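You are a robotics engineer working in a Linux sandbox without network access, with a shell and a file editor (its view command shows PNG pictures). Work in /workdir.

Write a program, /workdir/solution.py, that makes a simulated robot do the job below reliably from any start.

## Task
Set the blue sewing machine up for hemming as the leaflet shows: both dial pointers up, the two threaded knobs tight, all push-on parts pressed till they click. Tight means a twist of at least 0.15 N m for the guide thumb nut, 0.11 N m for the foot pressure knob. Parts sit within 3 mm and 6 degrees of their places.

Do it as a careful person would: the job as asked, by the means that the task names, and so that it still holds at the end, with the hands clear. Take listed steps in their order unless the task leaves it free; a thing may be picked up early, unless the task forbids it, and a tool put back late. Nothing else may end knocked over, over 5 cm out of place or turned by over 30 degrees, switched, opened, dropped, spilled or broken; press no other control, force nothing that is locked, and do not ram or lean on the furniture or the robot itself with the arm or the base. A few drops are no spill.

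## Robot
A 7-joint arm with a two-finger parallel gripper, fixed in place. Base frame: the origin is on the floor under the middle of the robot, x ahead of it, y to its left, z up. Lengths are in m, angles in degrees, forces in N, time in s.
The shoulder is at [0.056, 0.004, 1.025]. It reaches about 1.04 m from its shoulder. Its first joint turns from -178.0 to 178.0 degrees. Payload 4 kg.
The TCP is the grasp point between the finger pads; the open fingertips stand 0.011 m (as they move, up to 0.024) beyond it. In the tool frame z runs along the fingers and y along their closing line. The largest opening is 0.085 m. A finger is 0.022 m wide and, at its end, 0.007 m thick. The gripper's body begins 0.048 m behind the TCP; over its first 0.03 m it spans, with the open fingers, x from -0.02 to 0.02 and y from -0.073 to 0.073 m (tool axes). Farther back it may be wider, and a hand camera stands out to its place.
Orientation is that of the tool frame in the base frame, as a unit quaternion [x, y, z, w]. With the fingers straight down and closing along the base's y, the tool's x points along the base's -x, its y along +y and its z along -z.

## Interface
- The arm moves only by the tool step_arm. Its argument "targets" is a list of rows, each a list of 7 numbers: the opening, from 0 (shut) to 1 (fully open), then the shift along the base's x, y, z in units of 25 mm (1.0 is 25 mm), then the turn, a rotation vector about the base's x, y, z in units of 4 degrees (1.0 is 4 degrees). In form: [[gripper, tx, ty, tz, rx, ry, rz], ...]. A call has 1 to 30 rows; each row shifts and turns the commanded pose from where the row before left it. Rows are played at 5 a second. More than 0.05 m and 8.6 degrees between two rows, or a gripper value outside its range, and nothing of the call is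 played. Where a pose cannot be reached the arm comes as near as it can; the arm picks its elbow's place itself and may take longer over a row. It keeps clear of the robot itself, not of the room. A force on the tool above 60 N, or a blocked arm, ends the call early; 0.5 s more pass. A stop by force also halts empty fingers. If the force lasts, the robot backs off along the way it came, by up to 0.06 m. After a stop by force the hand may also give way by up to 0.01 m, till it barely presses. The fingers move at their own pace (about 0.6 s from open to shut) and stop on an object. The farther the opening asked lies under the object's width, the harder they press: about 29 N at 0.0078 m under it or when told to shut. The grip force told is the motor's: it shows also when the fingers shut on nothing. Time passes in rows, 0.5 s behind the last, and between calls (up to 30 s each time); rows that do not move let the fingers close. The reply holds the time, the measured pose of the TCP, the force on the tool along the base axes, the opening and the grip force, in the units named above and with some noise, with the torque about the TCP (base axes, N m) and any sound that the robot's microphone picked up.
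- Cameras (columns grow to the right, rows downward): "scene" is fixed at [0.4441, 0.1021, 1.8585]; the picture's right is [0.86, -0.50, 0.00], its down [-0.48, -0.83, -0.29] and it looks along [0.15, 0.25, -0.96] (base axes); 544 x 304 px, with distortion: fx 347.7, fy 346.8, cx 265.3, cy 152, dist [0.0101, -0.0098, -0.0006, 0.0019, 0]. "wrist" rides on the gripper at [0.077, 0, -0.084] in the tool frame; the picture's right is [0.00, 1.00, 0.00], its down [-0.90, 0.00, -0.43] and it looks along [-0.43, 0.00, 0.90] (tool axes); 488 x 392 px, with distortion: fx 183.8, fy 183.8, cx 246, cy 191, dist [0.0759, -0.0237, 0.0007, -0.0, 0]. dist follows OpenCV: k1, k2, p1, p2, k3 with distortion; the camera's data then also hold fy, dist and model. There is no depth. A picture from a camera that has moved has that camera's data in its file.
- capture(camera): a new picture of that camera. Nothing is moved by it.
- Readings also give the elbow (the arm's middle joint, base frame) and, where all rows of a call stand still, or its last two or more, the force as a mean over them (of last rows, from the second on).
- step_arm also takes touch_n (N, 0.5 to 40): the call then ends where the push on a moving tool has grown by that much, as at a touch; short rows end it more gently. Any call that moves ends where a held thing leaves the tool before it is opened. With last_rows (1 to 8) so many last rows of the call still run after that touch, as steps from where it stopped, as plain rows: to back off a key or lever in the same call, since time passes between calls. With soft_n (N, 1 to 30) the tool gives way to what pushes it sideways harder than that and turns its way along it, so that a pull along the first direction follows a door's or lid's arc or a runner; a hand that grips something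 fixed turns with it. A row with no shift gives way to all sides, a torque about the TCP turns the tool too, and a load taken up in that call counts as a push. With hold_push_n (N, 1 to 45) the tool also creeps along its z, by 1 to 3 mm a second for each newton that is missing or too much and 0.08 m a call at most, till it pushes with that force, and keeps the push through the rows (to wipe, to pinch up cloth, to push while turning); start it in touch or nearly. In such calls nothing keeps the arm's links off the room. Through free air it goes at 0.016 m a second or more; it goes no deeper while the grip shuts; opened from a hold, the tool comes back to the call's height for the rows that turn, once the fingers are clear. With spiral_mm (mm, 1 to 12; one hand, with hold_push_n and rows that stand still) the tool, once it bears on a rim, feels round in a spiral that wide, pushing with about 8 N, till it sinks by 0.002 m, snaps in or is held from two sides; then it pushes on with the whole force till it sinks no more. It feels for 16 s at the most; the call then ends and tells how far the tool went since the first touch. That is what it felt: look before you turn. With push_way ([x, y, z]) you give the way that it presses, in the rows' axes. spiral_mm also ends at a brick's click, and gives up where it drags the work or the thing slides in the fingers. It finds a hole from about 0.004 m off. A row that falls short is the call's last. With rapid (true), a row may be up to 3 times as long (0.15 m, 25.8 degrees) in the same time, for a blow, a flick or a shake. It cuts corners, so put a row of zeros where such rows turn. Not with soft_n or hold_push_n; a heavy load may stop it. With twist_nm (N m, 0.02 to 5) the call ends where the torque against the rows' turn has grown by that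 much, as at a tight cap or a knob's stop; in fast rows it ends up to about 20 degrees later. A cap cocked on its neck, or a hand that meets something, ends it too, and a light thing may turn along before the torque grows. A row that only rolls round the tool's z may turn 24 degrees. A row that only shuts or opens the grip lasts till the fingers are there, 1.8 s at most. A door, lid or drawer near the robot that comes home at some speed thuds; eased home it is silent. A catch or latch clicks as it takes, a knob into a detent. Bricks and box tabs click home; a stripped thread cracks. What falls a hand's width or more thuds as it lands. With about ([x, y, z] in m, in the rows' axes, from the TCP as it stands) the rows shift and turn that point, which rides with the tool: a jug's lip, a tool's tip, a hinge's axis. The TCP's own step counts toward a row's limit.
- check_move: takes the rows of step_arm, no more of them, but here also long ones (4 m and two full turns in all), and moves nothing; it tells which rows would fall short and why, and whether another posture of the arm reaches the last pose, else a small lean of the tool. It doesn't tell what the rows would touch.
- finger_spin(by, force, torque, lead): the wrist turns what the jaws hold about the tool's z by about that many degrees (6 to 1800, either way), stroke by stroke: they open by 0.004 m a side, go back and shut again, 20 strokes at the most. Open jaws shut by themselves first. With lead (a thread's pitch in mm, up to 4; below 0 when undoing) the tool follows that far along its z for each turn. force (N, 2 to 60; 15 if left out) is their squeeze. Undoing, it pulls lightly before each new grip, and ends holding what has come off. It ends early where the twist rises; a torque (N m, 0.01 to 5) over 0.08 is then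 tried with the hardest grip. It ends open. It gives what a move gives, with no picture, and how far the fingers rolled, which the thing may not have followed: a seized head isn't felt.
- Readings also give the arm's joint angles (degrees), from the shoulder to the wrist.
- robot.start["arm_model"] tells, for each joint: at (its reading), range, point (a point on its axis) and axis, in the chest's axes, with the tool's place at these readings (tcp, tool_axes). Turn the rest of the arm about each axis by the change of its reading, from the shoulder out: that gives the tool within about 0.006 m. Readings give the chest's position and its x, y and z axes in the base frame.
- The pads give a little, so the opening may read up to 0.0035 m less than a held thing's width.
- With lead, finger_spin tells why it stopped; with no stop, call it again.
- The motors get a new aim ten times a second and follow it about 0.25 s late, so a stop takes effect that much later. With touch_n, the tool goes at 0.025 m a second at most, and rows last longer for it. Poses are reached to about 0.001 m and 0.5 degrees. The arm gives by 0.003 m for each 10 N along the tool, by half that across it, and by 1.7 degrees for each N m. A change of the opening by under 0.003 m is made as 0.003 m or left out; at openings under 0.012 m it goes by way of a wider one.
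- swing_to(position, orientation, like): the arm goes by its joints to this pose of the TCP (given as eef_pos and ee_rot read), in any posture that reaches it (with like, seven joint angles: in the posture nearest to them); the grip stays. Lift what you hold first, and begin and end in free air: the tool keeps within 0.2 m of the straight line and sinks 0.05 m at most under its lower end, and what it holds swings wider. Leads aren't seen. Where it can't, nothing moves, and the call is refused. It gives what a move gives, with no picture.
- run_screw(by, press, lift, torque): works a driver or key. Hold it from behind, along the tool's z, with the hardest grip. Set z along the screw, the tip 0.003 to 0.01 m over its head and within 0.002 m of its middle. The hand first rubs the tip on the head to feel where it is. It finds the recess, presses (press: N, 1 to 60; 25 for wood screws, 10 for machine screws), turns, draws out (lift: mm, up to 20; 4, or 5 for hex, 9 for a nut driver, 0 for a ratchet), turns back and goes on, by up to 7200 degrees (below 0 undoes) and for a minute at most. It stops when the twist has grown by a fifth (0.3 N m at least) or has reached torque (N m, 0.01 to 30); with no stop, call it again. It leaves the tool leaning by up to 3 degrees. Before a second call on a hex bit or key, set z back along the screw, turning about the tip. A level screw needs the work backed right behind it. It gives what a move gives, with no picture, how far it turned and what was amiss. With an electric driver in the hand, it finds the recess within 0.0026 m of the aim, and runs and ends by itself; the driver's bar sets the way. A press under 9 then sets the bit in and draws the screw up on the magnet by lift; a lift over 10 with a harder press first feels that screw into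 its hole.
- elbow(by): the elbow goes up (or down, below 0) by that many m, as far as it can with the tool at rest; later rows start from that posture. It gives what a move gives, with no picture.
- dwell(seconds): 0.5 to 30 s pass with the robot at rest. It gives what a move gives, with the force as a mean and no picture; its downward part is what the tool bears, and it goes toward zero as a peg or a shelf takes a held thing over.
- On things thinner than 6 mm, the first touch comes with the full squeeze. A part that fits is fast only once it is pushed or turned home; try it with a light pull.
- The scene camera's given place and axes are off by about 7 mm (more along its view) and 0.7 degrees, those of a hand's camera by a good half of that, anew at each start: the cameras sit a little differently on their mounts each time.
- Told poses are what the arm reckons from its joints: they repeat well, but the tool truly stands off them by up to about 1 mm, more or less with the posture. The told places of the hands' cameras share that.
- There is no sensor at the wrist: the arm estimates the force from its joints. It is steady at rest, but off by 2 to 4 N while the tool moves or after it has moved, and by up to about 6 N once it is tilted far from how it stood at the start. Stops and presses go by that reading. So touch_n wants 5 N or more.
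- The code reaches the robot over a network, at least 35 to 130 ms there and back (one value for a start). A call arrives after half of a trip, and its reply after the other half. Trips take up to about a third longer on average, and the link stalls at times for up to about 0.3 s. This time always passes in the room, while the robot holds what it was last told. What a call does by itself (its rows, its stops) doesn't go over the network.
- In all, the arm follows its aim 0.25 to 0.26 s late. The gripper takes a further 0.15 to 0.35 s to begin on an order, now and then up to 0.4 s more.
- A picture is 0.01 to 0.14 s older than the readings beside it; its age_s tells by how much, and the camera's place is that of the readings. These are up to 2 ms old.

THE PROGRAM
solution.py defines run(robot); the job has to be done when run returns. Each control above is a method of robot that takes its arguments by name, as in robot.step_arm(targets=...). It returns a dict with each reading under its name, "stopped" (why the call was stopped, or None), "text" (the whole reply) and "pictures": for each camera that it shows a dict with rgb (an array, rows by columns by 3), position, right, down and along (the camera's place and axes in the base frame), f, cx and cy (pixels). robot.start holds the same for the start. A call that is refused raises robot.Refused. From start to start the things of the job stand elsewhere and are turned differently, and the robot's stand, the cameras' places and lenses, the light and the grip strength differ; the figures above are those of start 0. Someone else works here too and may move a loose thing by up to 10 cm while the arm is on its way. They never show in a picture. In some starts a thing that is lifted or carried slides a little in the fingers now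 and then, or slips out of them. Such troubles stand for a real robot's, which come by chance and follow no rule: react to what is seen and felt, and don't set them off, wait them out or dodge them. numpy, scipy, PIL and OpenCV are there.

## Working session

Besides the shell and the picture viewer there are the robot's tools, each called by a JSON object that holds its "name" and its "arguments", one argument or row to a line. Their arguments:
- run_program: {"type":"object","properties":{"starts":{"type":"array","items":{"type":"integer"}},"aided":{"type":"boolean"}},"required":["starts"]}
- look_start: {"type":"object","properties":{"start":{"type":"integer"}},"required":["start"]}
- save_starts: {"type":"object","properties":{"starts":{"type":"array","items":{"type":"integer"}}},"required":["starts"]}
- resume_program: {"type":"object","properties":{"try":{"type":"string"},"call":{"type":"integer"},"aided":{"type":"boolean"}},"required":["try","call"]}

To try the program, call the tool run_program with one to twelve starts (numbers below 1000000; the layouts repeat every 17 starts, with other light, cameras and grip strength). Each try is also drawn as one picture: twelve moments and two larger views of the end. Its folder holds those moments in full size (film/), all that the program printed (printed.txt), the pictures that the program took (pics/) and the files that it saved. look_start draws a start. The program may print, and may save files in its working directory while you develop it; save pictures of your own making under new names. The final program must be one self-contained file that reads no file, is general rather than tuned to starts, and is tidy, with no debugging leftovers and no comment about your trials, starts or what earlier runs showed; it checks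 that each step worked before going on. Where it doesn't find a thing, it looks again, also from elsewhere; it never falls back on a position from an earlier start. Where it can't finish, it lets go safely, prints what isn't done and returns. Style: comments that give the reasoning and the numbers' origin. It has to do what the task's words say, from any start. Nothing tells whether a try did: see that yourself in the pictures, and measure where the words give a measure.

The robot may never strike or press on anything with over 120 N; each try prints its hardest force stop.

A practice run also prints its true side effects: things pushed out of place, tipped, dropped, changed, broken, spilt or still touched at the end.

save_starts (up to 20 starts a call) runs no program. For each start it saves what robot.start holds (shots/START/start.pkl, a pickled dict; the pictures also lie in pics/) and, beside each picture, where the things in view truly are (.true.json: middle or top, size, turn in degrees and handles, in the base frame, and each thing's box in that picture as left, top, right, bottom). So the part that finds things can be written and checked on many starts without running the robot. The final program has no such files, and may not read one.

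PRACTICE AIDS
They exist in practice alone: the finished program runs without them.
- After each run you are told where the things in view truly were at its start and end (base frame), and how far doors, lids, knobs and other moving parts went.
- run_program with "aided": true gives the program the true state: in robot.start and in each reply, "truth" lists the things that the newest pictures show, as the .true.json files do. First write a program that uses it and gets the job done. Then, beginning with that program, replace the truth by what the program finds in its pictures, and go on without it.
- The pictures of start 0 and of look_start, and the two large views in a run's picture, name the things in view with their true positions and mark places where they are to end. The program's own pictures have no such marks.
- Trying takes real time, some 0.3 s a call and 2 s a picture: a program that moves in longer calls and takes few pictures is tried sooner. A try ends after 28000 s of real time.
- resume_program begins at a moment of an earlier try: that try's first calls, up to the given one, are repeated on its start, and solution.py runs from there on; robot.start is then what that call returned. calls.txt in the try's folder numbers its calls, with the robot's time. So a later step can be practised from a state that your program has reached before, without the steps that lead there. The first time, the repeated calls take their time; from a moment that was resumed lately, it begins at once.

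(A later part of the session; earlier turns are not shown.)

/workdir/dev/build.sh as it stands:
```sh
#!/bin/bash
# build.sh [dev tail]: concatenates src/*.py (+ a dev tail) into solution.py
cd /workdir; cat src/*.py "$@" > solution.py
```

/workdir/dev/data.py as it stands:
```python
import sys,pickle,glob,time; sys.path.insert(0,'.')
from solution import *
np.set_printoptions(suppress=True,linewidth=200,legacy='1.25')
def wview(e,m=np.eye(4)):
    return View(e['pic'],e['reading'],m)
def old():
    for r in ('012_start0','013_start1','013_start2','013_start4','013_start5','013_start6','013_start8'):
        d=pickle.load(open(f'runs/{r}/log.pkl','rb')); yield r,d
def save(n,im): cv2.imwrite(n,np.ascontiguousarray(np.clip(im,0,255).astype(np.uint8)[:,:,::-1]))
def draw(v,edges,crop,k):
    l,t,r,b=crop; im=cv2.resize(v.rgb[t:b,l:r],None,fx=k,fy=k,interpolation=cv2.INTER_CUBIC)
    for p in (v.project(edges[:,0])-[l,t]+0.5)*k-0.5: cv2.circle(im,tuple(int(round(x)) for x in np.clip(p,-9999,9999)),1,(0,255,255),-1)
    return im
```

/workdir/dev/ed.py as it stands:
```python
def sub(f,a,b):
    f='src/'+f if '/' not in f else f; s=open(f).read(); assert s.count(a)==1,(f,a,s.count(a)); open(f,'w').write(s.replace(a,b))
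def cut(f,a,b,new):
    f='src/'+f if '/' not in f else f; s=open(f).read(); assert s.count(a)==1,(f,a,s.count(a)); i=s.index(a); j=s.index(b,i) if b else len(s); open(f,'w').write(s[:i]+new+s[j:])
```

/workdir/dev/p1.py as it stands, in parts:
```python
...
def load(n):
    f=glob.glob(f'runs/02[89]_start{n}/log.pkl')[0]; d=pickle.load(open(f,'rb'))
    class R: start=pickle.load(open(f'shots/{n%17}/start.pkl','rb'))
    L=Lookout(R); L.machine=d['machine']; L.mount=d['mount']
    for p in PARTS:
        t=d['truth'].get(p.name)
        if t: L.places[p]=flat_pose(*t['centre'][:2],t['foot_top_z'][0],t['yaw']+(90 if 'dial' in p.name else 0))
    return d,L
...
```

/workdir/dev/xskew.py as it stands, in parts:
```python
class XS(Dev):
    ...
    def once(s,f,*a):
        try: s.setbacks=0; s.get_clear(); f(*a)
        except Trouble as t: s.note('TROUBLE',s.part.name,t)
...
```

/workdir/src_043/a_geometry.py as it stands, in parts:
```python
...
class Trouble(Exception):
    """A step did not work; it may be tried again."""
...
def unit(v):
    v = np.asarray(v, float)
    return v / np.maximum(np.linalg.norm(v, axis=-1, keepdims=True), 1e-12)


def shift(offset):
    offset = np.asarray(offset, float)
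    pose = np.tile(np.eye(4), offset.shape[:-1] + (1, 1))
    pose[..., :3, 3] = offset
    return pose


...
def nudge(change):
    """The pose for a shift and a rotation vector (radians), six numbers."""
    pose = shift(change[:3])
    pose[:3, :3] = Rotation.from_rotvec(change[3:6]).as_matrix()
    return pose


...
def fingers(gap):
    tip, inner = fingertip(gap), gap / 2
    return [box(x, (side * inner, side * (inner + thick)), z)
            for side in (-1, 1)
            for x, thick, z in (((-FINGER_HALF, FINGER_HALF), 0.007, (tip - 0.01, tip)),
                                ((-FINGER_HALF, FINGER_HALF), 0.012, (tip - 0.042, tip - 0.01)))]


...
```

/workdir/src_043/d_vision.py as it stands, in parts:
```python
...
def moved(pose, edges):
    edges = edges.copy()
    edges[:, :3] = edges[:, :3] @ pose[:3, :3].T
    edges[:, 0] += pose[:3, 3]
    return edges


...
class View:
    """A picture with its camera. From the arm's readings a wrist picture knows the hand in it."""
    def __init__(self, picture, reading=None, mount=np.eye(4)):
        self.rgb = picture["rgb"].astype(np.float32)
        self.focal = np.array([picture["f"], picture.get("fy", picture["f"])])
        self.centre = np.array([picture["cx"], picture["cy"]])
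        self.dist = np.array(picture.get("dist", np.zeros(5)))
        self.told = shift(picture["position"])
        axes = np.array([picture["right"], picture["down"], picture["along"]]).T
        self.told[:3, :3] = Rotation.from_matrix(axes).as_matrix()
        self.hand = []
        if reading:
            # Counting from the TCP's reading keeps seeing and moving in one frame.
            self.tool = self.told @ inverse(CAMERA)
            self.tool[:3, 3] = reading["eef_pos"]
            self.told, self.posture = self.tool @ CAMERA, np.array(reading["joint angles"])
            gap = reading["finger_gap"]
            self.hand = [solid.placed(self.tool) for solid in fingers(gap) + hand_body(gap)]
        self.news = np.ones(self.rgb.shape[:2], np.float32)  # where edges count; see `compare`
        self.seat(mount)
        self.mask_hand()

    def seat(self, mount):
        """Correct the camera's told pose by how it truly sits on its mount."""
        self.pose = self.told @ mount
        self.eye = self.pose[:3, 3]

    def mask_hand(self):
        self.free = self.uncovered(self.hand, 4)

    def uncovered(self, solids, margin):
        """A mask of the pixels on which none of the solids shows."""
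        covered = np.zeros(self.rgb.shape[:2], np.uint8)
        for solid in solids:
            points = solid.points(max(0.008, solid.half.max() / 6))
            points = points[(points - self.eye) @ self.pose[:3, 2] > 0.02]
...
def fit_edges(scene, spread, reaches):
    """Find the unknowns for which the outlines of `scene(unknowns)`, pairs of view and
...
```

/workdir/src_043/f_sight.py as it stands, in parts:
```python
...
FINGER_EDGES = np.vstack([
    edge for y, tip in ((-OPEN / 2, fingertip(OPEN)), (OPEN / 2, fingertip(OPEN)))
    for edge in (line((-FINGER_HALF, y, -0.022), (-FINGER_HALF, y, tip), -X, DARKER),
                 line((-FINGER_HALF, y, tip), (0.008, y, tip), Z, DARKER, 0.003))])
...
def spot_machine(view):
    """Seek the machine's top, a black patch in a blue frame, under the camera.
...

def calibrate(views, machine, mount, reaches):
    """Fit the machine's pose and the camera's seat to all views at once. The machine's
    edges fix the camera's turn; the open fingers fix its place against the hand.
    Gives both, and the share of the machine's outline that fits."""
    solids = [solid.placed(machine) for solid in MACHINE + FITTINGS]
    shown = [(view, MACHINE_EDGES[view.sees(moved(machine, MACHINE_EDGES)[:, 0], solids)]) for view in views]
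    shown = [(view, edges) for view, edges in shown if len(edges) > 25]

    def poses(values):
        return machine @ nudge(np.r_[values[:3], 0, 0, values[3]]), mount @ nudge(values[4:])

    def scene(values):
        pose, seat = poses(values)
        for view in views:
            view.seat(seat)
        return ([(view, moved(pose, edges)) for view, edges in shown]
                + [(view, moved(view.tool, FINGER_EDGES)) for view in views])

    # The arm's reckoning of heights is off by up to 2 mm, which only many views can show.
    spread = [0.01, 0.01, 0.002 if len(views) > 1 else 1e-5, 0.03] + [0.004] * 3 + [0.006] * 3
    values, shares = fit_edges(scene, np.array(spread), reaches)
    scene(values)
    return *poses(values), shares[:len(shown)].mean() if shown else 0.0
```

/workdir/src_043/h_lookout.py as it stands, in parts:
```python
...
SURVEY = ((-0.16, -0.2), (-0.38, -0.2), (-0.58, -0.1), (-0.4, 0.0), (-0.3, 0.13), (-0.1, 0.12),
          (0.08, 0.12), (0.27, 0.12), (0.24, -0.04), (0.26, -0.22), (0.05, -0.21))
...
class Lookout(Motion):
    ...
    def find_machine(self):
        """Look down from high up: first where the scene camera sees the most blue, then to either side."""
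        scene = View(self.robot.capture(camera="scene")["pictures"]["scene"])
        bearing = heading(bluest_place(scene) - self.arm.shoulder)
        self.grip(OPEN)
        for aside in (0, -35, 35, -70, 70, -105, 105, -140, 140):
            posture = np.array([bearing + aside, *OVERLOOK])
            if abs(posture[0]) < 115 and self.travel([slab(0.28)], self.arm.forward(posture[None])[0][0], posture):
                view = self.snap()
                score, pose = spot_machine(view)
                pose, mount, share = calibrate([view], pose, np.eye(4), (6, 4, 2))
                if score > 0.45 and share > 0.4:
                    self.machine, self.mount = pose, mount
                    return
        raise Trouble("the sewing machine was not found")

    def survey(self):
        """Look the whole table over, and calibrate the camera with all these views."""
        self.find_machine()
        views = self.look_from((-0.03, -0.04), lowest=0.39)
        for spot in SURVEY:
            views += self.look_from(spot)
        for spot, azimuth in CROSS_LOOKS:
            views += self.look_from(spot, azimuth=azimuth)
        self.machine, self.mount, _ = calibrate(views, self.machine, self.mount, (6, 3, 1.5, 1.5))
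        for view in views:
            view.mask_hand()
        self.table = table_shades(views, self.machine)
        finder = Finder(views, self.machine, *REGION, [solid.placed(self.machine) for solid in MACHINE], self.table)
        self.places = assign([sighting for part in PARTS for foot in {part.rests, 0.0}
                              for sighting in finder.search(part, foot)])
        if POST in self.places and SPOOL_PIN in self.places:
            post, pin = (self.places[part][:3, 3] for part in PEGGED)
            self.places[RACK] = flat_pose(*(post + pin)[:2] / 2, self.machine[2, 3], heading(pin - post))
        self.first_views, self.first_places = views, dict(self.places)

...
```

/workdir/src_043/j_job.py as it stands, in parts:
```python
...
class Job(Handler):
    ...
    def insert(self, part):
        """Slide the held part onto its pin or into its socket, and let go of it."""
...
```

View /workdir/v/a.png

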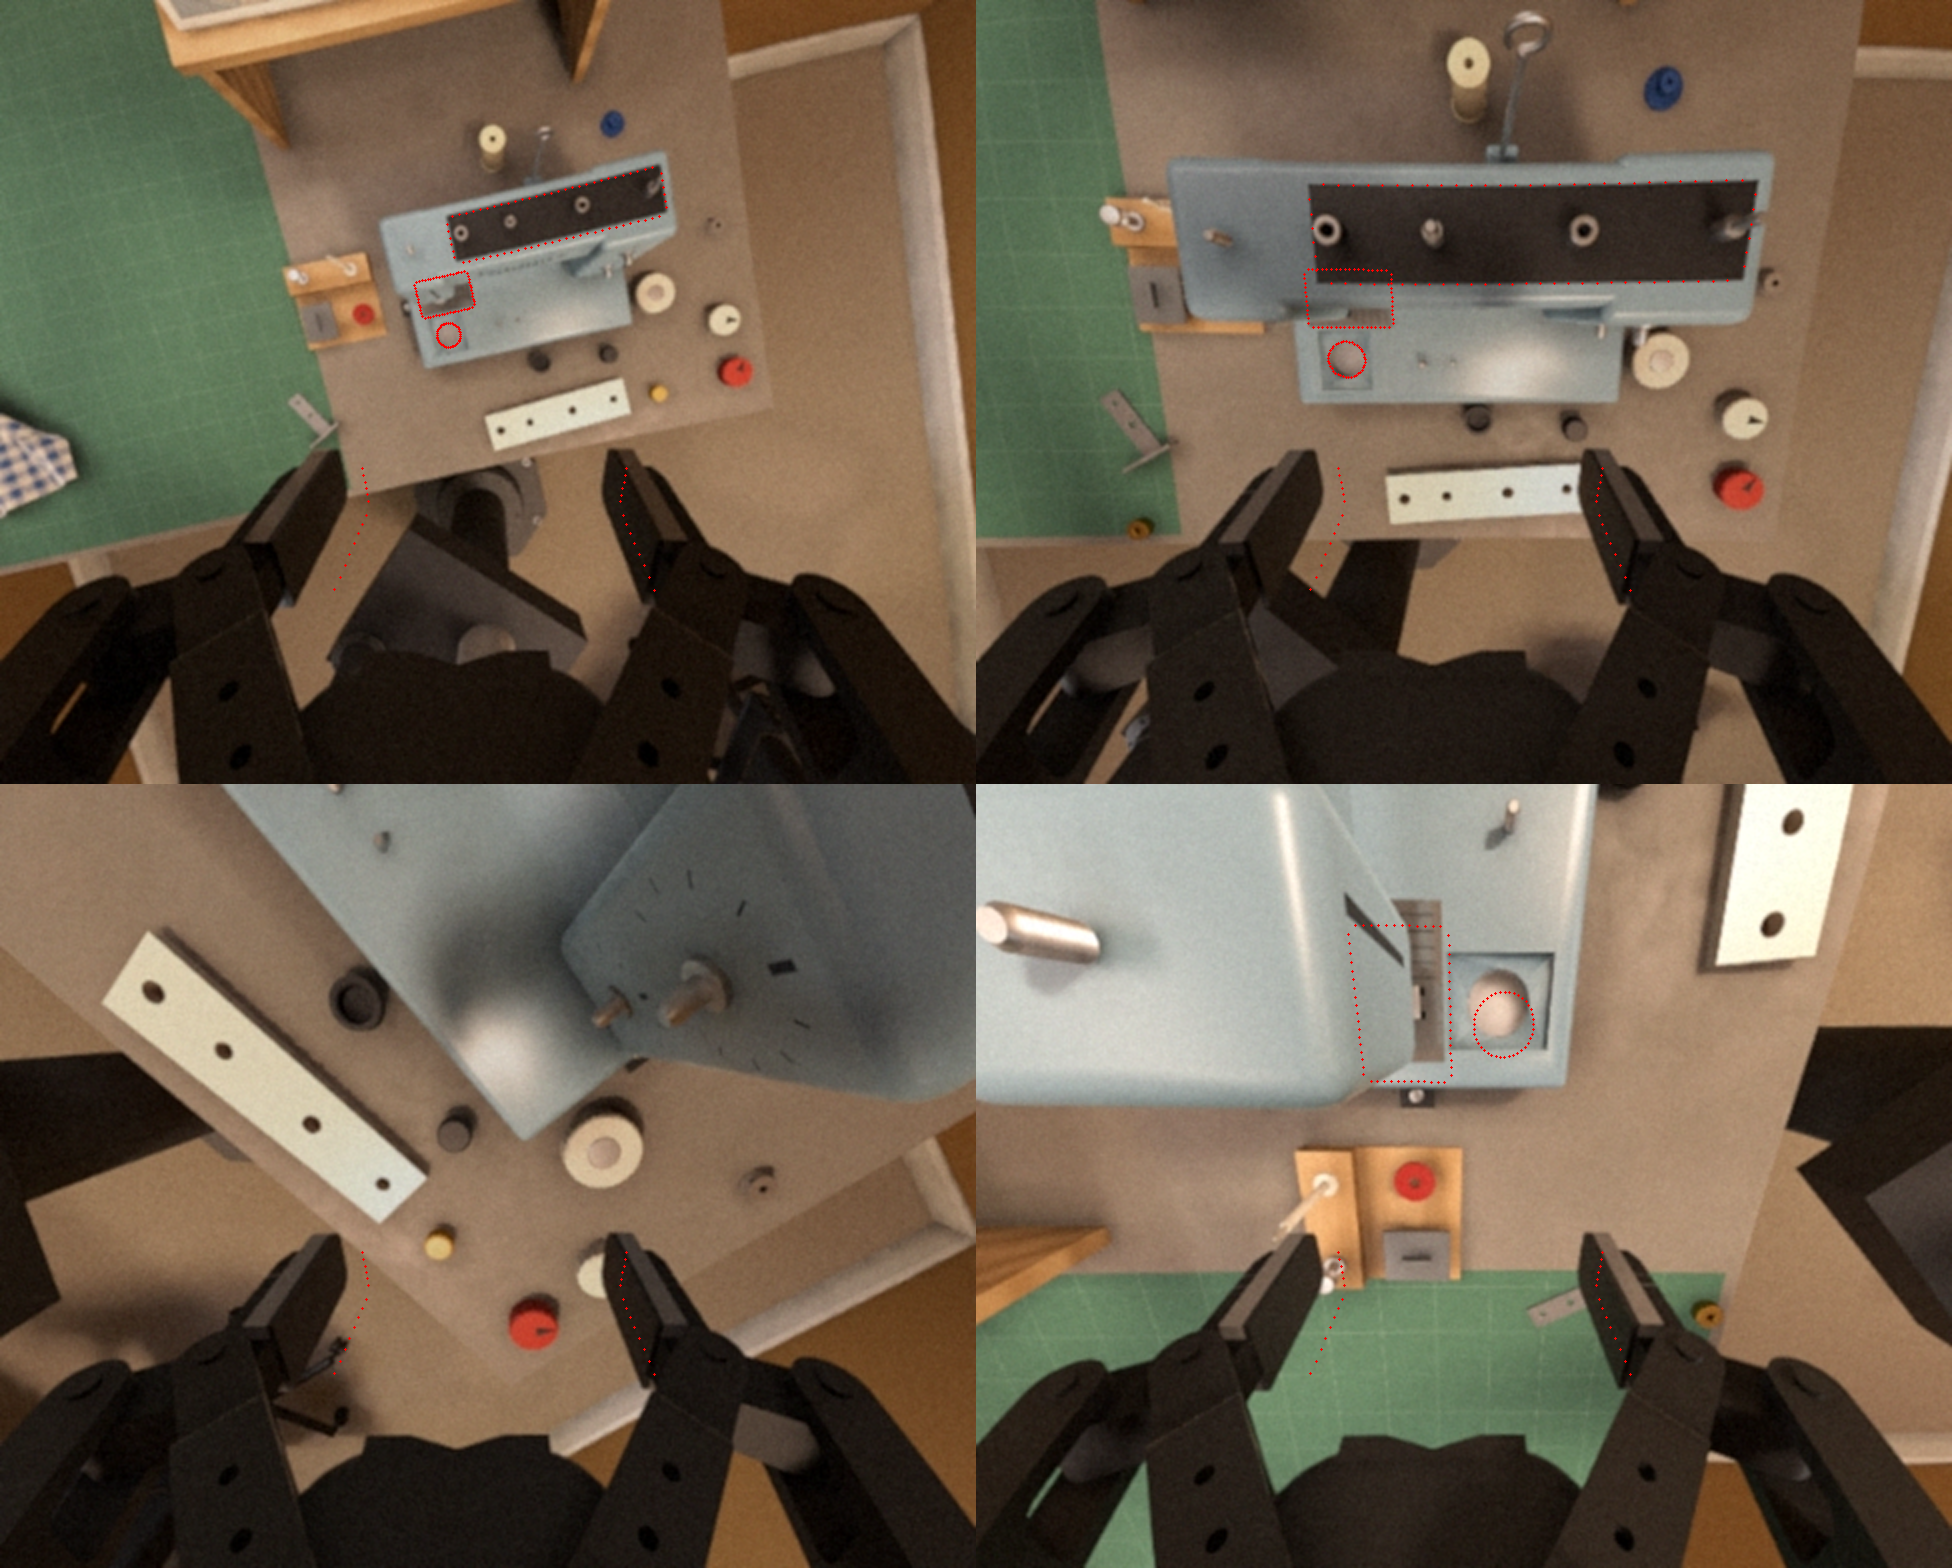

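```bash
cd /workdir; export OMP_NUM_THREADS=1 OPENBLAS_NUM_THREADS=1; python3 - <<'E'
import sys; sys.path.insert(0,'dev')
from ed import *
sub('src/f_sight.py','''def calibrate(views, machine, mount, reaches):
    """Fit the machine's pose and the camera's seat to all views at once. The machine's
    edges fix the camera's turn; the open fingers fix its place against the hand.
    Gives both, and the share of the machine's outline that fits."""
''','''def seat_by_fingers(views, mount):
    """Shift the camera's seat till the open fingers lie where the views show them.
    It may be 10 mm off, which moves them by 20 pixels."""
    def scene(values):
        for view in views:
            view.seat(mount @ shift(values))
        return [(view, moved(view.tool, FINGER_EDGES)) for view in views]

    values = fit_edges(scene, np.full(3, 0.005), (22, 12, 6, 3))[0]
    scene(values)
    return mount @ shift(values)


def calibrate(views, machine, mount, reaches):
    """Fit the machine's pose and the camera's seat to all views at once. The machine's
    edges fix the camera's turn; the open fingers fix its place against the hand.
    Gives both, and the share of the outline that fits, for the machine and for the fingers."""
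''')
sub('src/f_sight.py','''    return *poses(values), shares[:len(shown)].mean() if shown else 0.0''','''    return *poses(values), shares[:len(shown)].mean() if shown else 0.0, shares[len(shown):].mean()''')
E
dev/build.sh; cat > dev/cal.py <<'E'
import sys; sys.path.insert(0,'dev')
from lg import *
F=sorted(sum((glob.glob(f'runs/{r}_start*/log.pkl') for r in ('039','040','043','044')),[]))[int(sys.argv[1])::2]
rng=np.random.default_rng(int(sys.argv[1]))
for f in F:
    d=pickle.load(open(f,'rb')); E=[e for e in d['log'] if e['tag']=='s' and e['part'] is None]
    k=max(i for i,e in enumerate(E) if e['pic']['position'][2]>1.25); E=E[k:]; out=[]
    for trial in range(3):
        m0=np.eye(4) if trial==0 else ref[1]@nudge(np.r_[unit(rng.normal(size=2))*(.007,.011)[trial-1],rng.normal()*.006,rng.normal(size=3)*.006])
        V=[View(e['pic'],e['reading'],m0) for e in E]
        m1=seat_by_fingers(V[:1],m0); V[0].mask_hand(); sc,pose=spot_machine(V[0]); pose,m2,a,b=calibrate(V[:1],pose,m1,(6,4,2))
        M,m3,c,e=calibrate(V[1:],pose,seat_by_fingers(V[1:],m2),(10,6,3,1.5,1.5))
        if trial==0: ref=M,m3; base=d['machine'],d['mount']
        else: base=ref
        out.append(f"{sc:.2f} {a:.2f} {b:.2f} e1 {np.linalg.norm((m2-m3)[:3,3])*1e3:.1f} | {c:.2f} {e:.2f} dM {np.linalg.norm((M-base[0])[:3,3])*1e3:.1f} dm {np.linalg.norm((m3-base[1])[:3,3])*1e3:.1f}")
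    print(f[5:8],f[14:-8],' || '.join(out),flush=True)
E
(timeout 550 python3 dev/cal.py 0 > /tmp/cA.txt 2>&1 &); timeout 550 python3 dev/cal.py 1 > /tmp/cB.txt 2>&1; sleep 8; cat /tmp/cA.txt /tmp/cB.txt
```

```text
Traceback (most recent call last):
  File "/workdir/dev/cal.py", line 12, in <module>
    M,m3,c,e=calibrate(V[1:],pose,seat_by_fingers(V[1:],m2),(10,6,3,1.5,1.5))
                                  ~~~~~~~~~~~~~~~^^^^^^^^^^
  File "/workdir/solution.py", line 1102, in seat_by_fingers
    values = fit_edges(scene, np.full(3, 0.005), (22, 12, 6, 3))[0]
             ~~~~~~~~~^^^^^^^^^^^^^^^^^^^^^^^^^^^^^^^^^^^^^^^^^^
  File "/workdir/solution.py", line 759, in fit_edges
    gap, clear = np.concatenate(gaps(values)), np.concatenate([trace[2] for trace in traced])
                 ~~~~~~~~~~~~~~^^^^^^^^^^^^^^
ValueError: need at least one array to concatenate
Traceback (most recent call last):
  File "/workdir/dev/cal.py", line 12, in <module>
    M,m3,c,e=calibrate(V[1:],pose,seat_by_fingers(V[1:],m2),(10,6,3,1.5,1.5))
                                  ~~~~~~~~~~~~~~~^^^^^^^^^^
  File "/workdir/solution.py", line 1102, in seat_by_fingers
    values = fit_edges(scene, np.full(3, 0.005), (22, 12, 6, 3))[0]
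             ~~~~~~~~~^^^^^^^^^^^^^^^^^^^^^^^^^^^^^^^^^^^^^^^^^^
  File "/workdir/solution.py", line 759, in fit_edges
    gap, clear = np.concatenate(gaps(values)), np.concatenate([trace[2] for trace in traced])
                 ~~~~~~~~~~~~~~^^^^^^^^^^^^^^
ValueError: need at least one array to concatenate
```

```bash
cd /workdir; export OMP_NUM_THREADS=1 OPENBLAS_NUM_THREADS=1; python3 - <<'E'
import sys; sys.path.insert(0,'dev')
from ed import *
sub('dev/cal.py',"E=[e for e in d['log'] if e['tag']=='s' and e['part'] is None]","E=[e for e in d['log'] if e['part'] is None]")
sub('dev/cal.py',"k=max(i for i,e in enumerate(E) if e['pic']['position'][2]>1.25)","k=next(i for i,e in enumerate(E) if abs(e['reading']['joint angles'][3]-75)+abs(e['reading']['joint angles'][1]-5)>8)-1")
E
(timeout 550 python3 dev/cal.py 0 > /tmp/cA.txt 2>&1 &); timeout 550 python3 dev/cal.py 1 > /tmp/cB.txt 2>&1; sleep 8; cat /tmp/cA.txt /tmp/cB.txt
```

```text
039 201 0.30 0.53 0.98 e1 0.3 | 0.10 0.96 dM 924.5 dm 0.4 || 0.31 0.00 0.98 e1 0.1 | 0.11 0.96 dM 45.5 dm 0.4 || 0.31 0.55 0.98 e1 0.2 | 0.12 0.96 dM 45.8 dm 0.5
Traceback (most recent call last):
  File "/workdir/dev/cal.py", line 12, in <module>
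    M,m3,c,e=calibrate(V[1:],pose,seat_by_fingers(V[1:],m2),(10,6,3,1.5,1.5))
                                  ~~~~~~~~~~~~~~~^^^^^^^^^^
  File "/workdir/solution.py", line 1102, in seat_by_fingers
    values = fit_edges(scene, np.full(3, 0.005), (22, 12, 6, 3))[0]
             ~~~~~~~~~^^^^^^^^^^^^^^^^^^^^^^^^^^^^^^^^^^^^^^^^^^
  File "/workdir/solution.py", line 759, in fit_edges
    gap, clear = np.concatenate(gaps(values)), np.concatenate([trace[2] for trace in traced])
                 ~~~~~~~~~~~~~~^^^^^^^^^^^^^^
ValueError: need at least one array to concatenate
039 214 0.89 0.72 0.99 e1 0.7 | 0.72 0.99 dM 0.2 dm 0.3 || 0.89 0.72 0.99 e1 0.7 | 0.72 0.99 dM 0.0 dm 0.0 || 0.90 0.73 0.99 e1 0.8 | 0.72 0.99 dM 0.0 dm 0.0
039 46 0.86 0.77 0.98 e1 1.2 | 0.74 0.97 dM 0.5 dm 0.2 || 0.92 0.77 0.98 e1 0.9 | 0.74 0.97 dM 0.0 dm 0.0 || 0.89 0.77 0.98 e1 1.0 | 0.74 0.97 dM 0.0 dm 0.0
039 53 0.85 0.69 0.99 e1 0.9 | 0.73 0.97 dM 0.1 dm 0.0 || 0.82 0.70 0.99 e1 0.6 | 0.73 0.97 dM 0.0 dm 0.0 || 0.84 0.69 0.99 e1 0.8 | 0.73 0.97 dM 0.0 dm 0.0
040 64 0.98 0.70 0.94 e1 0.4 | 0.67 0.93 dM 0.0 dm 0.0 || 0.92 0.70 0.95 e1 0.3 | 0.66 0.93 dM 0.0 dm 0.0 || 0.98 0.70 0.95 e1 0.5 | 0.66 0.93 dM 0.0 dm 0.0
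040 66 0.76 0.66 0.99 e1 0.3 | 0.72 0.93 dM 0.0 dm 0.0 || 0.70 0.67 0.99 e1 0.5 | 0.67 0.93 dM 0.2 dm 0.0 || 0.76 0.67 0.99 e1 0.8 | 0.72 0.93 dM 0.0 dm 0.0
040 68 0.94 0.70 0.99 e1 1.3 | 0.63 0.93 dM 0.0 dm 0.0 || 0.93 0.70 0.99 e1 1.1 | 0.58 0.93 dM 0.2 dm 0.1 || 0.94 0.70 0.99 e1 1.4 | 0.51 0.93 dM 0.1 dm 0.0
040 70 0.93 0.79 0.95 e1 0.5 | 0.75 0.92 dM 0.0 dm 0.0 || 0.91 0.79 0.94 e1 0.6 | 0.75 0.92 dM 0.0 dm 0.0 || 0.92 0.79 0.94 e1 0.5 | 0.74 0.92 dM 0.0 dm 0.0
040 72 0.90 0.71 0.99 e1 0.6 | 0.67 0.90 dM 0.0 dm 0.0 || 0.91 0.71 0.99 e1 0.6 | 0.62 0.90 dM 0.2 dm 0.1 || 0.92 0.70 0.99 e1 0.9 | 0.63 0.90 dM 0.2 dm 0.1
040 74 0.86 0.73 0.99 e1 0.3 | 0.69 0.92 dM 0.0 dm 0.1 || 0.87 0.72 0.99 e1 0.2 | 0.62 0.92 dM 0.1 dm 0.0 || 0.85 0.73 0.99 e1 0.2 | 0.61 0.92 dM 0.1 dm 0.1
043 76 0.82 0.72 0.99 e1 0.8 | 0.66 0.89 dM 0.0 dm 0.0 || 0.89 0.72 0.99 e1 0.7 | 0.66 0.89 dM 0.0 dm 0.0 || 0.90 0.72 0.99 e1 0.9 | 0.59 0.89 dM 0.2 dm 0.0
043 78 0.86 0.73 0.99 e1 0.2 | 0.56 0.95 dM 0.1 dm 0.1 || 0.89 0.72 0.99 e1 0.6 | 0.55 0.95 dM 0.0 dm 0.0 || 0.87 0.73 0.99 e1 0.3 | 0.46 0.95 dM 0.1 dm 0.0
043 80 0.76 0.72 0.99 e1 0.2 | 0.66 0.93 dM 0.0 dm 0.0 || 0.86 0.73 0.99 e1 0.3 | 0.65 0.93 dM 0.0 dm 0.0 || 0.83 0.71 0.99 e1 0.6 | 0.65 0.92 dM 0.0 dm 0.0
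043 85 0.86 0.64 0.99 e1 1.1 | 0.58 0.93 dM 0.0 dm 0.0 || 0.90 0.63 0.99 e1 1.3 | 0.59 0.93 dM 0.1 dm 0.1 || 0.89 0.63 0.99 e1 1.0 | 0.58 0.93 dM 0.0 dm 0.0
043 88 0.90 0.75 0.98 e1 0.7 | 0.67 0.93 dM 0.0 dm 0.0 || 0.91 0.74 0.98 e1 0.8 | 0.61 0.93 dM 0.1 dm 0.1 || 0.89 0.74 0.98 e1 1.2 | 0.63 0.93 dM 0.1 dm 0.0
043 91 0.74 0.74 0.99 e1 0.2 | 0.74 0.91 dM 0.0 dm 0.1 || 0.76 0.74 0.99 e1 0.1 | 0.74 0.91 dM 0.0 dm 0.0 || 0.77 0.75 0.99 e1 0.3 | 0.68 0.91 dM 0.2 dm 0.1
044 93 0.81 0.72 0.99 e1 0.5 | 0.69 0.91 dM 0.0 dm 0.0 || 0.79 0.70 0.99 e1 0.7 | 0.68 0.91 dM 0.0 dm 0.0 || 0.84 0.71 1.00 e1 0.1 | 0.68 0.91 dM 0.0 dm 0.0
044 95 0.84 0.72 0.99 e1 0.7 | 0.64 0.94 dM 0.1 dm 0.1 || 0.84 0.72 0.99 e1 0.1 | 0.63 0.94 dM 0.0 dm 0.0 || 0.84 0.71 0.99 e1 0.8 | 0.61 0.94 dM 0.1 dm 0.0
044 97 0.86 0.66 0.95 e1 0.9 | 0.68 0.92 dM 0.0 dm 0.0 || 0.84 0.66 0.95 e1 0.6 | 0.68 0.92 dM 0.0 dm 0.0 || 0.86 0.73 0.95 e1 0.6 | 0.67 0.93 dM 0.0 dm 0.0
044 99 0.85 0.69 0.97 e1 0.9 | 0.68 0.95 dM 0.0 dm 0.0 || 0.82 0.69 0.97 e1 0.3 | 0.67 0.95 dM 0.0 dm 0.0 || 0.82 0.70 0.97 e1 0.6 | 0.67 0.95 dM 0.0 dm 0.0
```

```bash
cd /workdir; export OMP_NUM_THREADS=1 OPENBLAS_NUM_THREADS=1; python3 - <<'E'
import sys; sys.path.insert(0,'dev')
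from ed import *
sub('src/h_lookout.py','''                score, pose = spot_machine(view)
                pose, mount, share = calibrate([view], pose, np.eye(4), (6, 4, 2))
''','''                mount = seat_by_fingers([view], np.eye(4))
                score, pose = spot_machine(view)
                pose, mount, share, _ = calibrate([view], pose, mount, (6, 4, 2))
''')
sub('src/h_lookout.py','''        self.machine, self.mount, _ = calibrate(views, self.machine, self.mount, (6, 3, 1.5, 1.5))
        for view in views:
            view.mask_hand()
''','''        if len(views) < len(SURVEY) / 2:
            raise Trouble("the arm could not get round the machine")
        self.machine, self.mount, on_machine, on_fingers = calibrate(
            views, self.machine, seat_by_fingers(views, self.mount), (10, 6, 3, 1.5, 1.5))
        if on_machine < 0.3 or on_fingers < 0.6:  # a true fit has about 0.65 and 0.9
            raise Trouble("the camera's views do not agree")
''')
sub('src/d_vision.py','''        self.seat(mount)
        self.mask_hand()
''','''        self.seat(mount)
''')
sub('src/d_vision.py','''        self.eye = self.pose[:3, 3]

    def mask_hand(self):
        self.free = self.uncovered(self.hand, 4)
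''','''        self.eye = self.pose[:3, 3]
        self.mask = None

    @property
    def free(self):
        """The pixels that the hand does not hide."""
        if self.mask is None:
            self.mask = self.uncovered(self.hand, 4)
        return self.mask
''')
E
grep -n "\.free\|mask" src/*.py | cut -c1-160
```

```text
src/d_vision.py:104:        self.mask = None
src/d_vision.py:109:        if self.mask is None:
src/d_vision.py:110:            self.mask = self.uncovered(self.hand, 4)
src/d_vision.py:111:        return self.mask
src/d_vision.py:114:        """A mask of the pixels on which none of the solids shows."""
src/d_vision.py:151:        seen = self.sample(self.project(points), self.free) > 0.99
src/f_sight.py:33:    counts = (view.sample(pixels, view.free) > 0.5) & (rgb.sum(2) > 250) & (reach > 0.35) & (reach < 0.85)
src/f_sight.py:44:    rgb, free = view.sample(pixels), view.sample(pixels, view.free) > 0.5
src/f_tfinder.py:43:        self.masks = [view.free * view.uncovered(solids, 1) for view in views]
src/f_tfinder.py:52:            for view, mask in zip(self.views, self.masks):
src/f_tfinder.py:62:                weight = weight * (view.sample(pixels, mask) > 0.99)
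src/i_handler.py:212:        for spot in self.free_spots(part) if choice else ():
src/i_handler.py:266:        for tried, spot in enumerate(self.free_spots(part) if picks else ()):
src/i_handler.py:326:        if self.setbacks > 2 or self.free_without(part, near, seatings):
src/i_handler.py:327:            for other in sorted(near, key=lambda other: not self.free_without(part, [other], seatings)):
```

```bash
cd /workdir; export OMP_NUM_THREADS=1 OPENBLAS_NUM_THREADS=1; dev/build.sh; python3 - <<'E'
import sys; sys.path.insert(0,'dev')
from ed import *
sub('dev/cal.py',"k=next(i for i,e in enumerate(E) if abs(e['reading']['joint angles'][3]-75)+abs(e['reading']['joint angles'][1]-5)>8)-1","k=len(E)-16 if len(E)>=16 else 0")
sub('dev/cal.py',"V[0].mask_hand(); ","")
sub('dev/cal.py',"for trial in range(3):","for trial in (0,2):")
E
(timeout 550 python3 dev/cal.py 0 > /tmp/cA.txt 2>&1 &); for a in "94 thread.spool" "98 thread.spool"; do set -- $a; echo $a; python3 dev/lg.py 044 $1 "thread spool" 'pick$' | grep -v "touch=1[0-9]" | tail -8 | cut -c1-170; done; python3 dev/lg.py 044 92 post . 255 268 | cut -c1-170;  python3 dev/lg.py 044 95 post . 300 325 | cut -c1-170; python3 dev/lg.py 044 95 "wound" . 545 660 | grep -v travel| cut -c1-170; sleep 100; cat /tmp/cA.txt
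```

```text
94 thread.spool
227 pick st1  [-160.7 -250.8  169.5] F [-2 -2 -1] Tz-0.27 g69.2 
   pic21 (array([-420.2, -183.9,   16.5]), 164, 90)
249 pick st3 touch=8 [-420.7 -182.4   28.5] F [-2  0 -1] Tz0.02 g69.2 
250 pick st1  [-421.3 -182.3   28.3] F [-3 -1  1] Tz-0.02 g61.6 
324 pick st1  [-370.9 -276.    84.1] F [0 0 1] Tz-0.14 g72.4 
   pic30 (array([-420.2, -183.9,   16.5]), 164, 90)
336 pick st4 touch=8 [-421.4 -183.7   29.2] F [-1  0  1] Tz0.01 g72.4 
338 pick st1  [-421.4 -183.6   29.3] F [-1  0  1] Tz0.01 g64.0 
98 thread.spool
238 pick st1  [-371.5 -168.8   94.5] F [-1  0 -4] Tz-0.01 g68.8 
   pic25 (array([-420.9,  -59.1,   16.2]), 105, 90)
257 pick st3 touch=8 [-420.6  -59.2   28.9] F [ 2  0 -1] Tz0.31 g68.8 
258 pick st1  [-420.5  -59.2   29.2] F [ 2  0 -1] Tz0.30 g62.1 
323 pick st1  [-369.2 -177.    94.6] F [ 0 -1 -2] Tz0.02 g72.5 
   pic34 (array([-418.1,  -67.6,   16.2]), 106, 90)
340 pick st4 touch=8 [-419.8  -67.    29. ] F [-2 -3 -3] Tz0.22 g72.5 
342 pick st1  [-419.1  -66.6   29.4] F [-2 -2 -2] Tz0.30 g63.9 
256 pick st4 touch=8 [-428.8 -240.5   25.9] F [ 0 -1 -1] Tz-0.04 g56.5 
257 pick st1  [-428.7 -240.    25.9] F [ 1 -1 -1] Tz-0.07 g15.5 
259 pick st2 touch=19.57480157480236 [-428.5 -240.2   56.3] F [ 2  1 -1] Tz-0.04 g15.5 
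262 travel sw0  [-403.6 -222.4   66.9] F [ 1 -1 -2] Tz0.06 g15.5 
264 travel sw0  [-377.4 -207.1   78.5] F [ 0  1 -2] Tz0.07 g15.5 
266 travel sw0  [-368.6 -202.4   82.3] F [0 1 0] Tz0.02 g0.0 stopped: the held thing left the tool
267 travel st1  [-368.7 -202.5   82.3] F [0 1 0] Tz0.02 g19.9 
   pic33 (array([ 247.3, -118.1,    8.1]), -53, 90)
304 pick st1  [ 297.8 -210.6   77.1] F [-2 -1 -1] Tz-0.06 g65.3 
307 travel sw0  [ 289.6 -193.8   74.8] F [ 0 -1 -1] Tz-0.12 g65.3 
309 travel sw0  [ 284.2 -170.8   81.1] F [-2 -1  1] Tz-0.26 g65.3 
311 travel sw0  [ 284.4 -144.9   96.6] F [ 0 -1 -2] Tz-0.12 g65.3 
312 travel st2  [ 271.6 -129.4   49. ] F [-2  1 -3] Tz-0.23 g65.3 
313 travel st1  [ 272.3 -128.7   51. ] F [-2  1 -2] Tz-0.27 g65.3 
314 travel st1  [ 273.1 -129.3   49.7] F [-1  0  0] Tz-0.17 g65.3 
   pic34 (array([ 247.3, -118.1,    8.1]), -53, 90)
316 pick st1 touch=14.431782106327635 [ 266.4 -122.4   33.9] F [-1 -1  2] Tz-0.14 g65.3 
317 pick st1 touch=16 [ 267.3 -122.9   33.8] F [-1 -1  2] Tz-0.18 g65.3 
319 pick st4 touch=8 [ 266.1 -120.1   30.9] F [-1 -3  3] Tz-0.34 g65.7 stop 4: touch
320 get_cl st2  [ 273.5 -131.    48.2] F [ 0 -3 -4] Tz-0.21 g65.3 
321 travel st2  [ 272.7 -131.    98.3] F [ 1 -1 -1] Tz-0.14 g65.3 
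323 travel sw0  [ 241.7 -123.1  121.5] F [-1  0 -2] Tz-0.10 g65.3 
325 travel sw0  [238.7 -92.  169.2] F [ 1  0 -1] Tz0.02 g65.3 
549 pick st1  [  47.9 -261.5  169. ] F [-1  0  1] Tz-0.11 g30.4 
   pic61 (array([ 259.3, -138.6,    6.1]), -169, 180)
562 pick st3 touch=14.529705854077836 [ 259.1 -138.5   40.9] F [ 0 -1  2] Tz-0.01 g30.4 
562 pick st1 touch=16 [ 259.4 -139.2   42. ] F [-1  1  2] Tz-0.03 g30.4 
564 pick st4 touch=8 [ 260.  -138.7   34.8] F [ 1 -2  4] Tz0.09 g30.4 stop 4: touch
565 get_cl st3  [ 259.4 -139.4   84.1] F [-1  1 -1] Tz-0.06 g30.4 
574 search st1  [ 256.8 -273.4  168.9] F [ 1 -1 -1] Tz0.02 g84.8 
   pic62 (array([ 259.3, -138.6,    6.1]), -169, 180)
   pic63 (array([ 259.3, -138.6,    6.1]), -169, 180)
   pic64 (array([ 259.3, -138.6,    6.1]), -169, 180)
   pic65 (array([ 259.3, -138.6,    6.1]), -169, 180)
   pic66 (array([ 259.3, -138.6,    6.1]), -169, 180)
   pic67 (array([ 259.3, -138.6,    6.1]), -169, 180)
   pic68 (array([ 259.3, -138.6,    6.1]), -169, 180)
   pic69 (array([ 259.3, -138.6,    6.1]), -169, 180)
615 pick st1  [ 309.3 -231.    75.1] F [ 0 -1  0] Tz-0.01 g30.4 
   pic70 (array([ 259.3, -138.6,    6.1]), -169, 180)
623 pick st3 touch=13.734846922834953 [ 258.7 -138.9   40.7] F [-1 -1  1] Tz0.03 g30.4 
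624 pick st1 touch=16 [ 260.1 -139.2   42.2] F [ 0 -1  0] Tz-0.04 g30.4 
625 pick st4 touch=8 [ 259.5 -139.    30.9] F [ 0 -2  5] Tz0.03 g30.0 
626 pick st1  [ 259.6 -139.    29.7] F [ 0 -1  4] Tz-0.03 g20.4 
628 pick st3 touch=21.556683848755746 [ 258.6 -138.8   83.7] F [ 2  0 -2] Tz-0.11 g20.4 
634 put_do st1 touch=14.086278049120022 [ 255.3 -110.    55.1] F [-1 -2 -2] Tz0.04 g20.4 
634 put_do st1 touch=16 [ 255.3 -109.7   55.2] F [ 0 -2 -2] Tz0.05 g20.4 
636 put_do st7 touch=6 [ 255.6 -109.9   45.3] F [ 0 -2 -1] Tz-0.14 g20.4 stop 4: touch
637 put_do st1  [ 255.5 -109.8   45.3] F [ 0 -1 -1] Tz-0.16 g25.2 
638 put_do st2  [ 256.  -109.7   69.9] F [-2 -1 -2] Tz-0.03 g25.2 
649 search st1  [238.4 -92.6 168.3] F [0 0 0] Tz-0.05 g85.2 
   pic71 (array([ 260. , -118.1,   10.1]), -154, 90)
   pic72 (array([ 260. , -118.1,   10.1]), -154, 90)
039 201 0.12 0.08 0.98 e1 0.2 | 0.06 0.96 dM 1147.2 dm 0.3 || 0.13 0.07 0.98 e1 0.1 | 0.17 0.96 dM 427.4 dm 0.4
039 232 0.18 0.15 0.99 e1 0.2 | 0.00 0.98 dM 1022.6 dm 1.0 || 0.17 0.12 0.99 e1 0.2 | 0.00 0.98 dM 4.6 dm 0.7
039 48 0.77 0.69 0.98 e1 0.7 | 0.75 0.96 dM 0.3 dm 0.2 || 0.79 0.70 0.98 e1 0.4 | 0.75 0.96 dM 0.0 dm 0.0
040 63 0.78 0.70 0.98 e1 0.8 | 0.63 0.93 dM 0.0 dm 0.0 || 0.81 0.70 0.98 e1 0.7 | 0.63 0.93 dM 0.0 dm 0.0
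040 65 0.89 0.73 0.99 e1 0.1 | 0.70 0.96 dM 0.0 dm 0.0 || 0.89 0.73 0.99 e1 0.4 | 0.70 0.96 dM 0.0 dm 0.0
040 67 0.89 0.63 0.97 e1 0.5 | 0.60 0.92 dM 0.0 dm 0.0 || 0.89 0.62 0.97 e1 1.0 | 0.59 0.91 dM 0.0 dm 0.0
040 69 0.96 0.71 0.99 e1 1.0 | 0.69 0.92 dM 0.0 dm 0.0 || 0.92 0.71 0.99 e1 1.2 | 0.69 0.92 dM 0.0 dm 0.0
040 71 1.01 0.75 0.99 e1 0.5 | 0.67 0.93 dM 0.0 dm 0.0 || 1.05 0.75 0.99 e1 0.2 | 0.66 0.93 dM 0.0 dm 0.0
040 73 0.87 0.68 0.99 e1 1.5 | 0.66 0.93 dM 0.0 dm 0.0 || 0.84 0.67 0.99 e1 1.1 | 0.66 0.93 dM 0.0 dm 0.0
043 75 0.85 0.66 0.99 e1 1.4 | 0.66 0.91 dM 0.0 dm 0.0 || 0.84 0.66 0.99 e1 0.3 | 0.66 0.91 dM 0.1 dm 0.0
043 77 0.85 0.71 0.99 e1 0.9 | 0.70 0.88 dM 0.0 dm 0.0 || 0.87 0.71 0.99 e1 0.7 | 0.70 0.88 dM 0.0 dm 0.0
043 79 0.93 0.64 0.95 e1 0.7 | 0.67 0.91 dM 0.0 dm 0.0 || 0.92 0.63 0.95 e1 1.2 | 0.67 0.91 dM 0.0 dm 0.0
043 81 0.99 0.70 0.99 e1 0.1 | 0.64 0.93 dM 0.0 dm 0.0 || 0.96 0.70 0.99 e1 0.3 | 0.64 0.93 dM 0.0 dm 0.0
043 87 0.87 0.77 0.99 e1 0.6 | 0.77 0.92 dM 0.0 dm 0.0 || 0.89 0.78 0.99 e1 0.3 | 0.77 0.92 dM 0.0 dm 0.0
043 90 0.78 0.59 0.96 e1 0.8 | 0.68 0.92 dM 0.0 dm 0.0 || 0.81 0.58 0.97 e1 1.8 | 0.68 0.92 dM 0.0 dm 0.0
044 92 0.91 0.66 0.99 e1 1.0 | 0.63 0.91 dM 0.0 dm 0.0 || 0.91 0.66 0.99 e1 0.8 | 0.63 0.91 dM 0.0 dm 0.0
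044 94 0.88 0.71 0.98 e1 0.3 | 0.71 0.89 dM 0.0 dm 0.0 || 0.88 0.72 0.98 e1 0.7 | 0.72 0.89 dM 0.0 dm 0.0
044 96 0.96 0.74 0.98 e1 0.7 | 0.60 0.92 dM 7.9 dm 7.4 || 0.94 0.74 0.98 e1 0.4 | 0.59 0.92 dM 0.0 dm 0.0
044 98 0.89 0.72 0.99 e1 0.4 | 0.70 0.94 dM 0.0 dm 0.0 || 0.94 0.72 0.99 e1 0.2 | 0.70 0.94 dM 0.0 dm 0.0
```

```bash
cd /workdir && ls && ls src dev && wc -l src/* solution.py && cat dev/build.sh
```

```text
dev
pics
runs
shots
solution.py
src
src_031
src_032
src_034
src_035
src_040
src_043
start0
v
dev:
ba.py
base.py
build.sh
c1.py
c2.py
c3.py
cal.pkl
cal.py
cases.pkl
cases.py
cl.py
cm.py
coarse.py
col.py
d1.py
d2.py
data.py
di.py
drops.py
dry.py
dry2.py
e1.py
e2.py
ed.py
edge.py
ev.py
f1.py
f1r.py
f2.py
f3.py
f3r.py
found17.pkl
found18.pkl
found19.pkl
found20.pkl
found21.pkl
found22.pkl
found23.pkl
found24.pkl
found25.pkl
found26.pkl
found27.pkl
found28.pkl
found29.pkl
found30.pkl
found31.pkl
found32.pkl
found33.pkl
h1.py
h2.py
h3.py
h4.py
i1.py
k.py
kin.py
lg.py
m1.py
m10.py
m11.py
m12.py
m13.py
m14.py
m15.py
m2.py
m3.py
m4.py
m5.py
m6.py
m7.py
m8.py
m9.py
machines.pkl
meas.py
mkres.py
mount0.npy
no.py
no2.py
ns.py
p1.py
p2.py
p3.py
p4.py
pa.py
poses.npy
pv.py
r1.py
rc.py
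reach.py
res_state.py
rs.py
s1.py
s2.py
s3.py
s4.py
s5.py
s6.py
sc.py
sheet.py
sl.py
st.py
survey0.py
survey1.py
sw.py
sw2.py
sw3.py
t1.py
t10.py
t2.py
t3.py
t4.py
t5.py
t6.py
t7.py
t8.py
t9.py
t_search.py
tail.py
tb.py
tq.py
tw.py
vis.py
x0.py
xdial.py
xdrop.py
xfind.py
xskew.py
xtight.py
ya.py
ya2.py
z1.py

src:
a_geometry.py
b_model.py
c_motion.py
d_vision.py
e_parts.py
f_sight.py
f_tfinder.py
g_plan.py
h_lookout.py
i_handler.py
j_job.py
   270 src/a_geometry.py
    43 src/b_model.py
   253 src/c_motion.py
   228 src/d_vision.py
   242 src/e_parts.py
    97 src/f_sight.py
   149 src/f_tfinder.py
   101 src/g_plan.py
   260 src/h_lookout.py
   347 src/i_handler.py
   242 src/j_job.py
  2232 solution.py
  4464 total
#!/bin/bash
# build.sh [dev tail]: concatenates src/*.py (+ a dev tail) into solution.py
cd /workdir; cat src/*.py "$@" > solution.py
```

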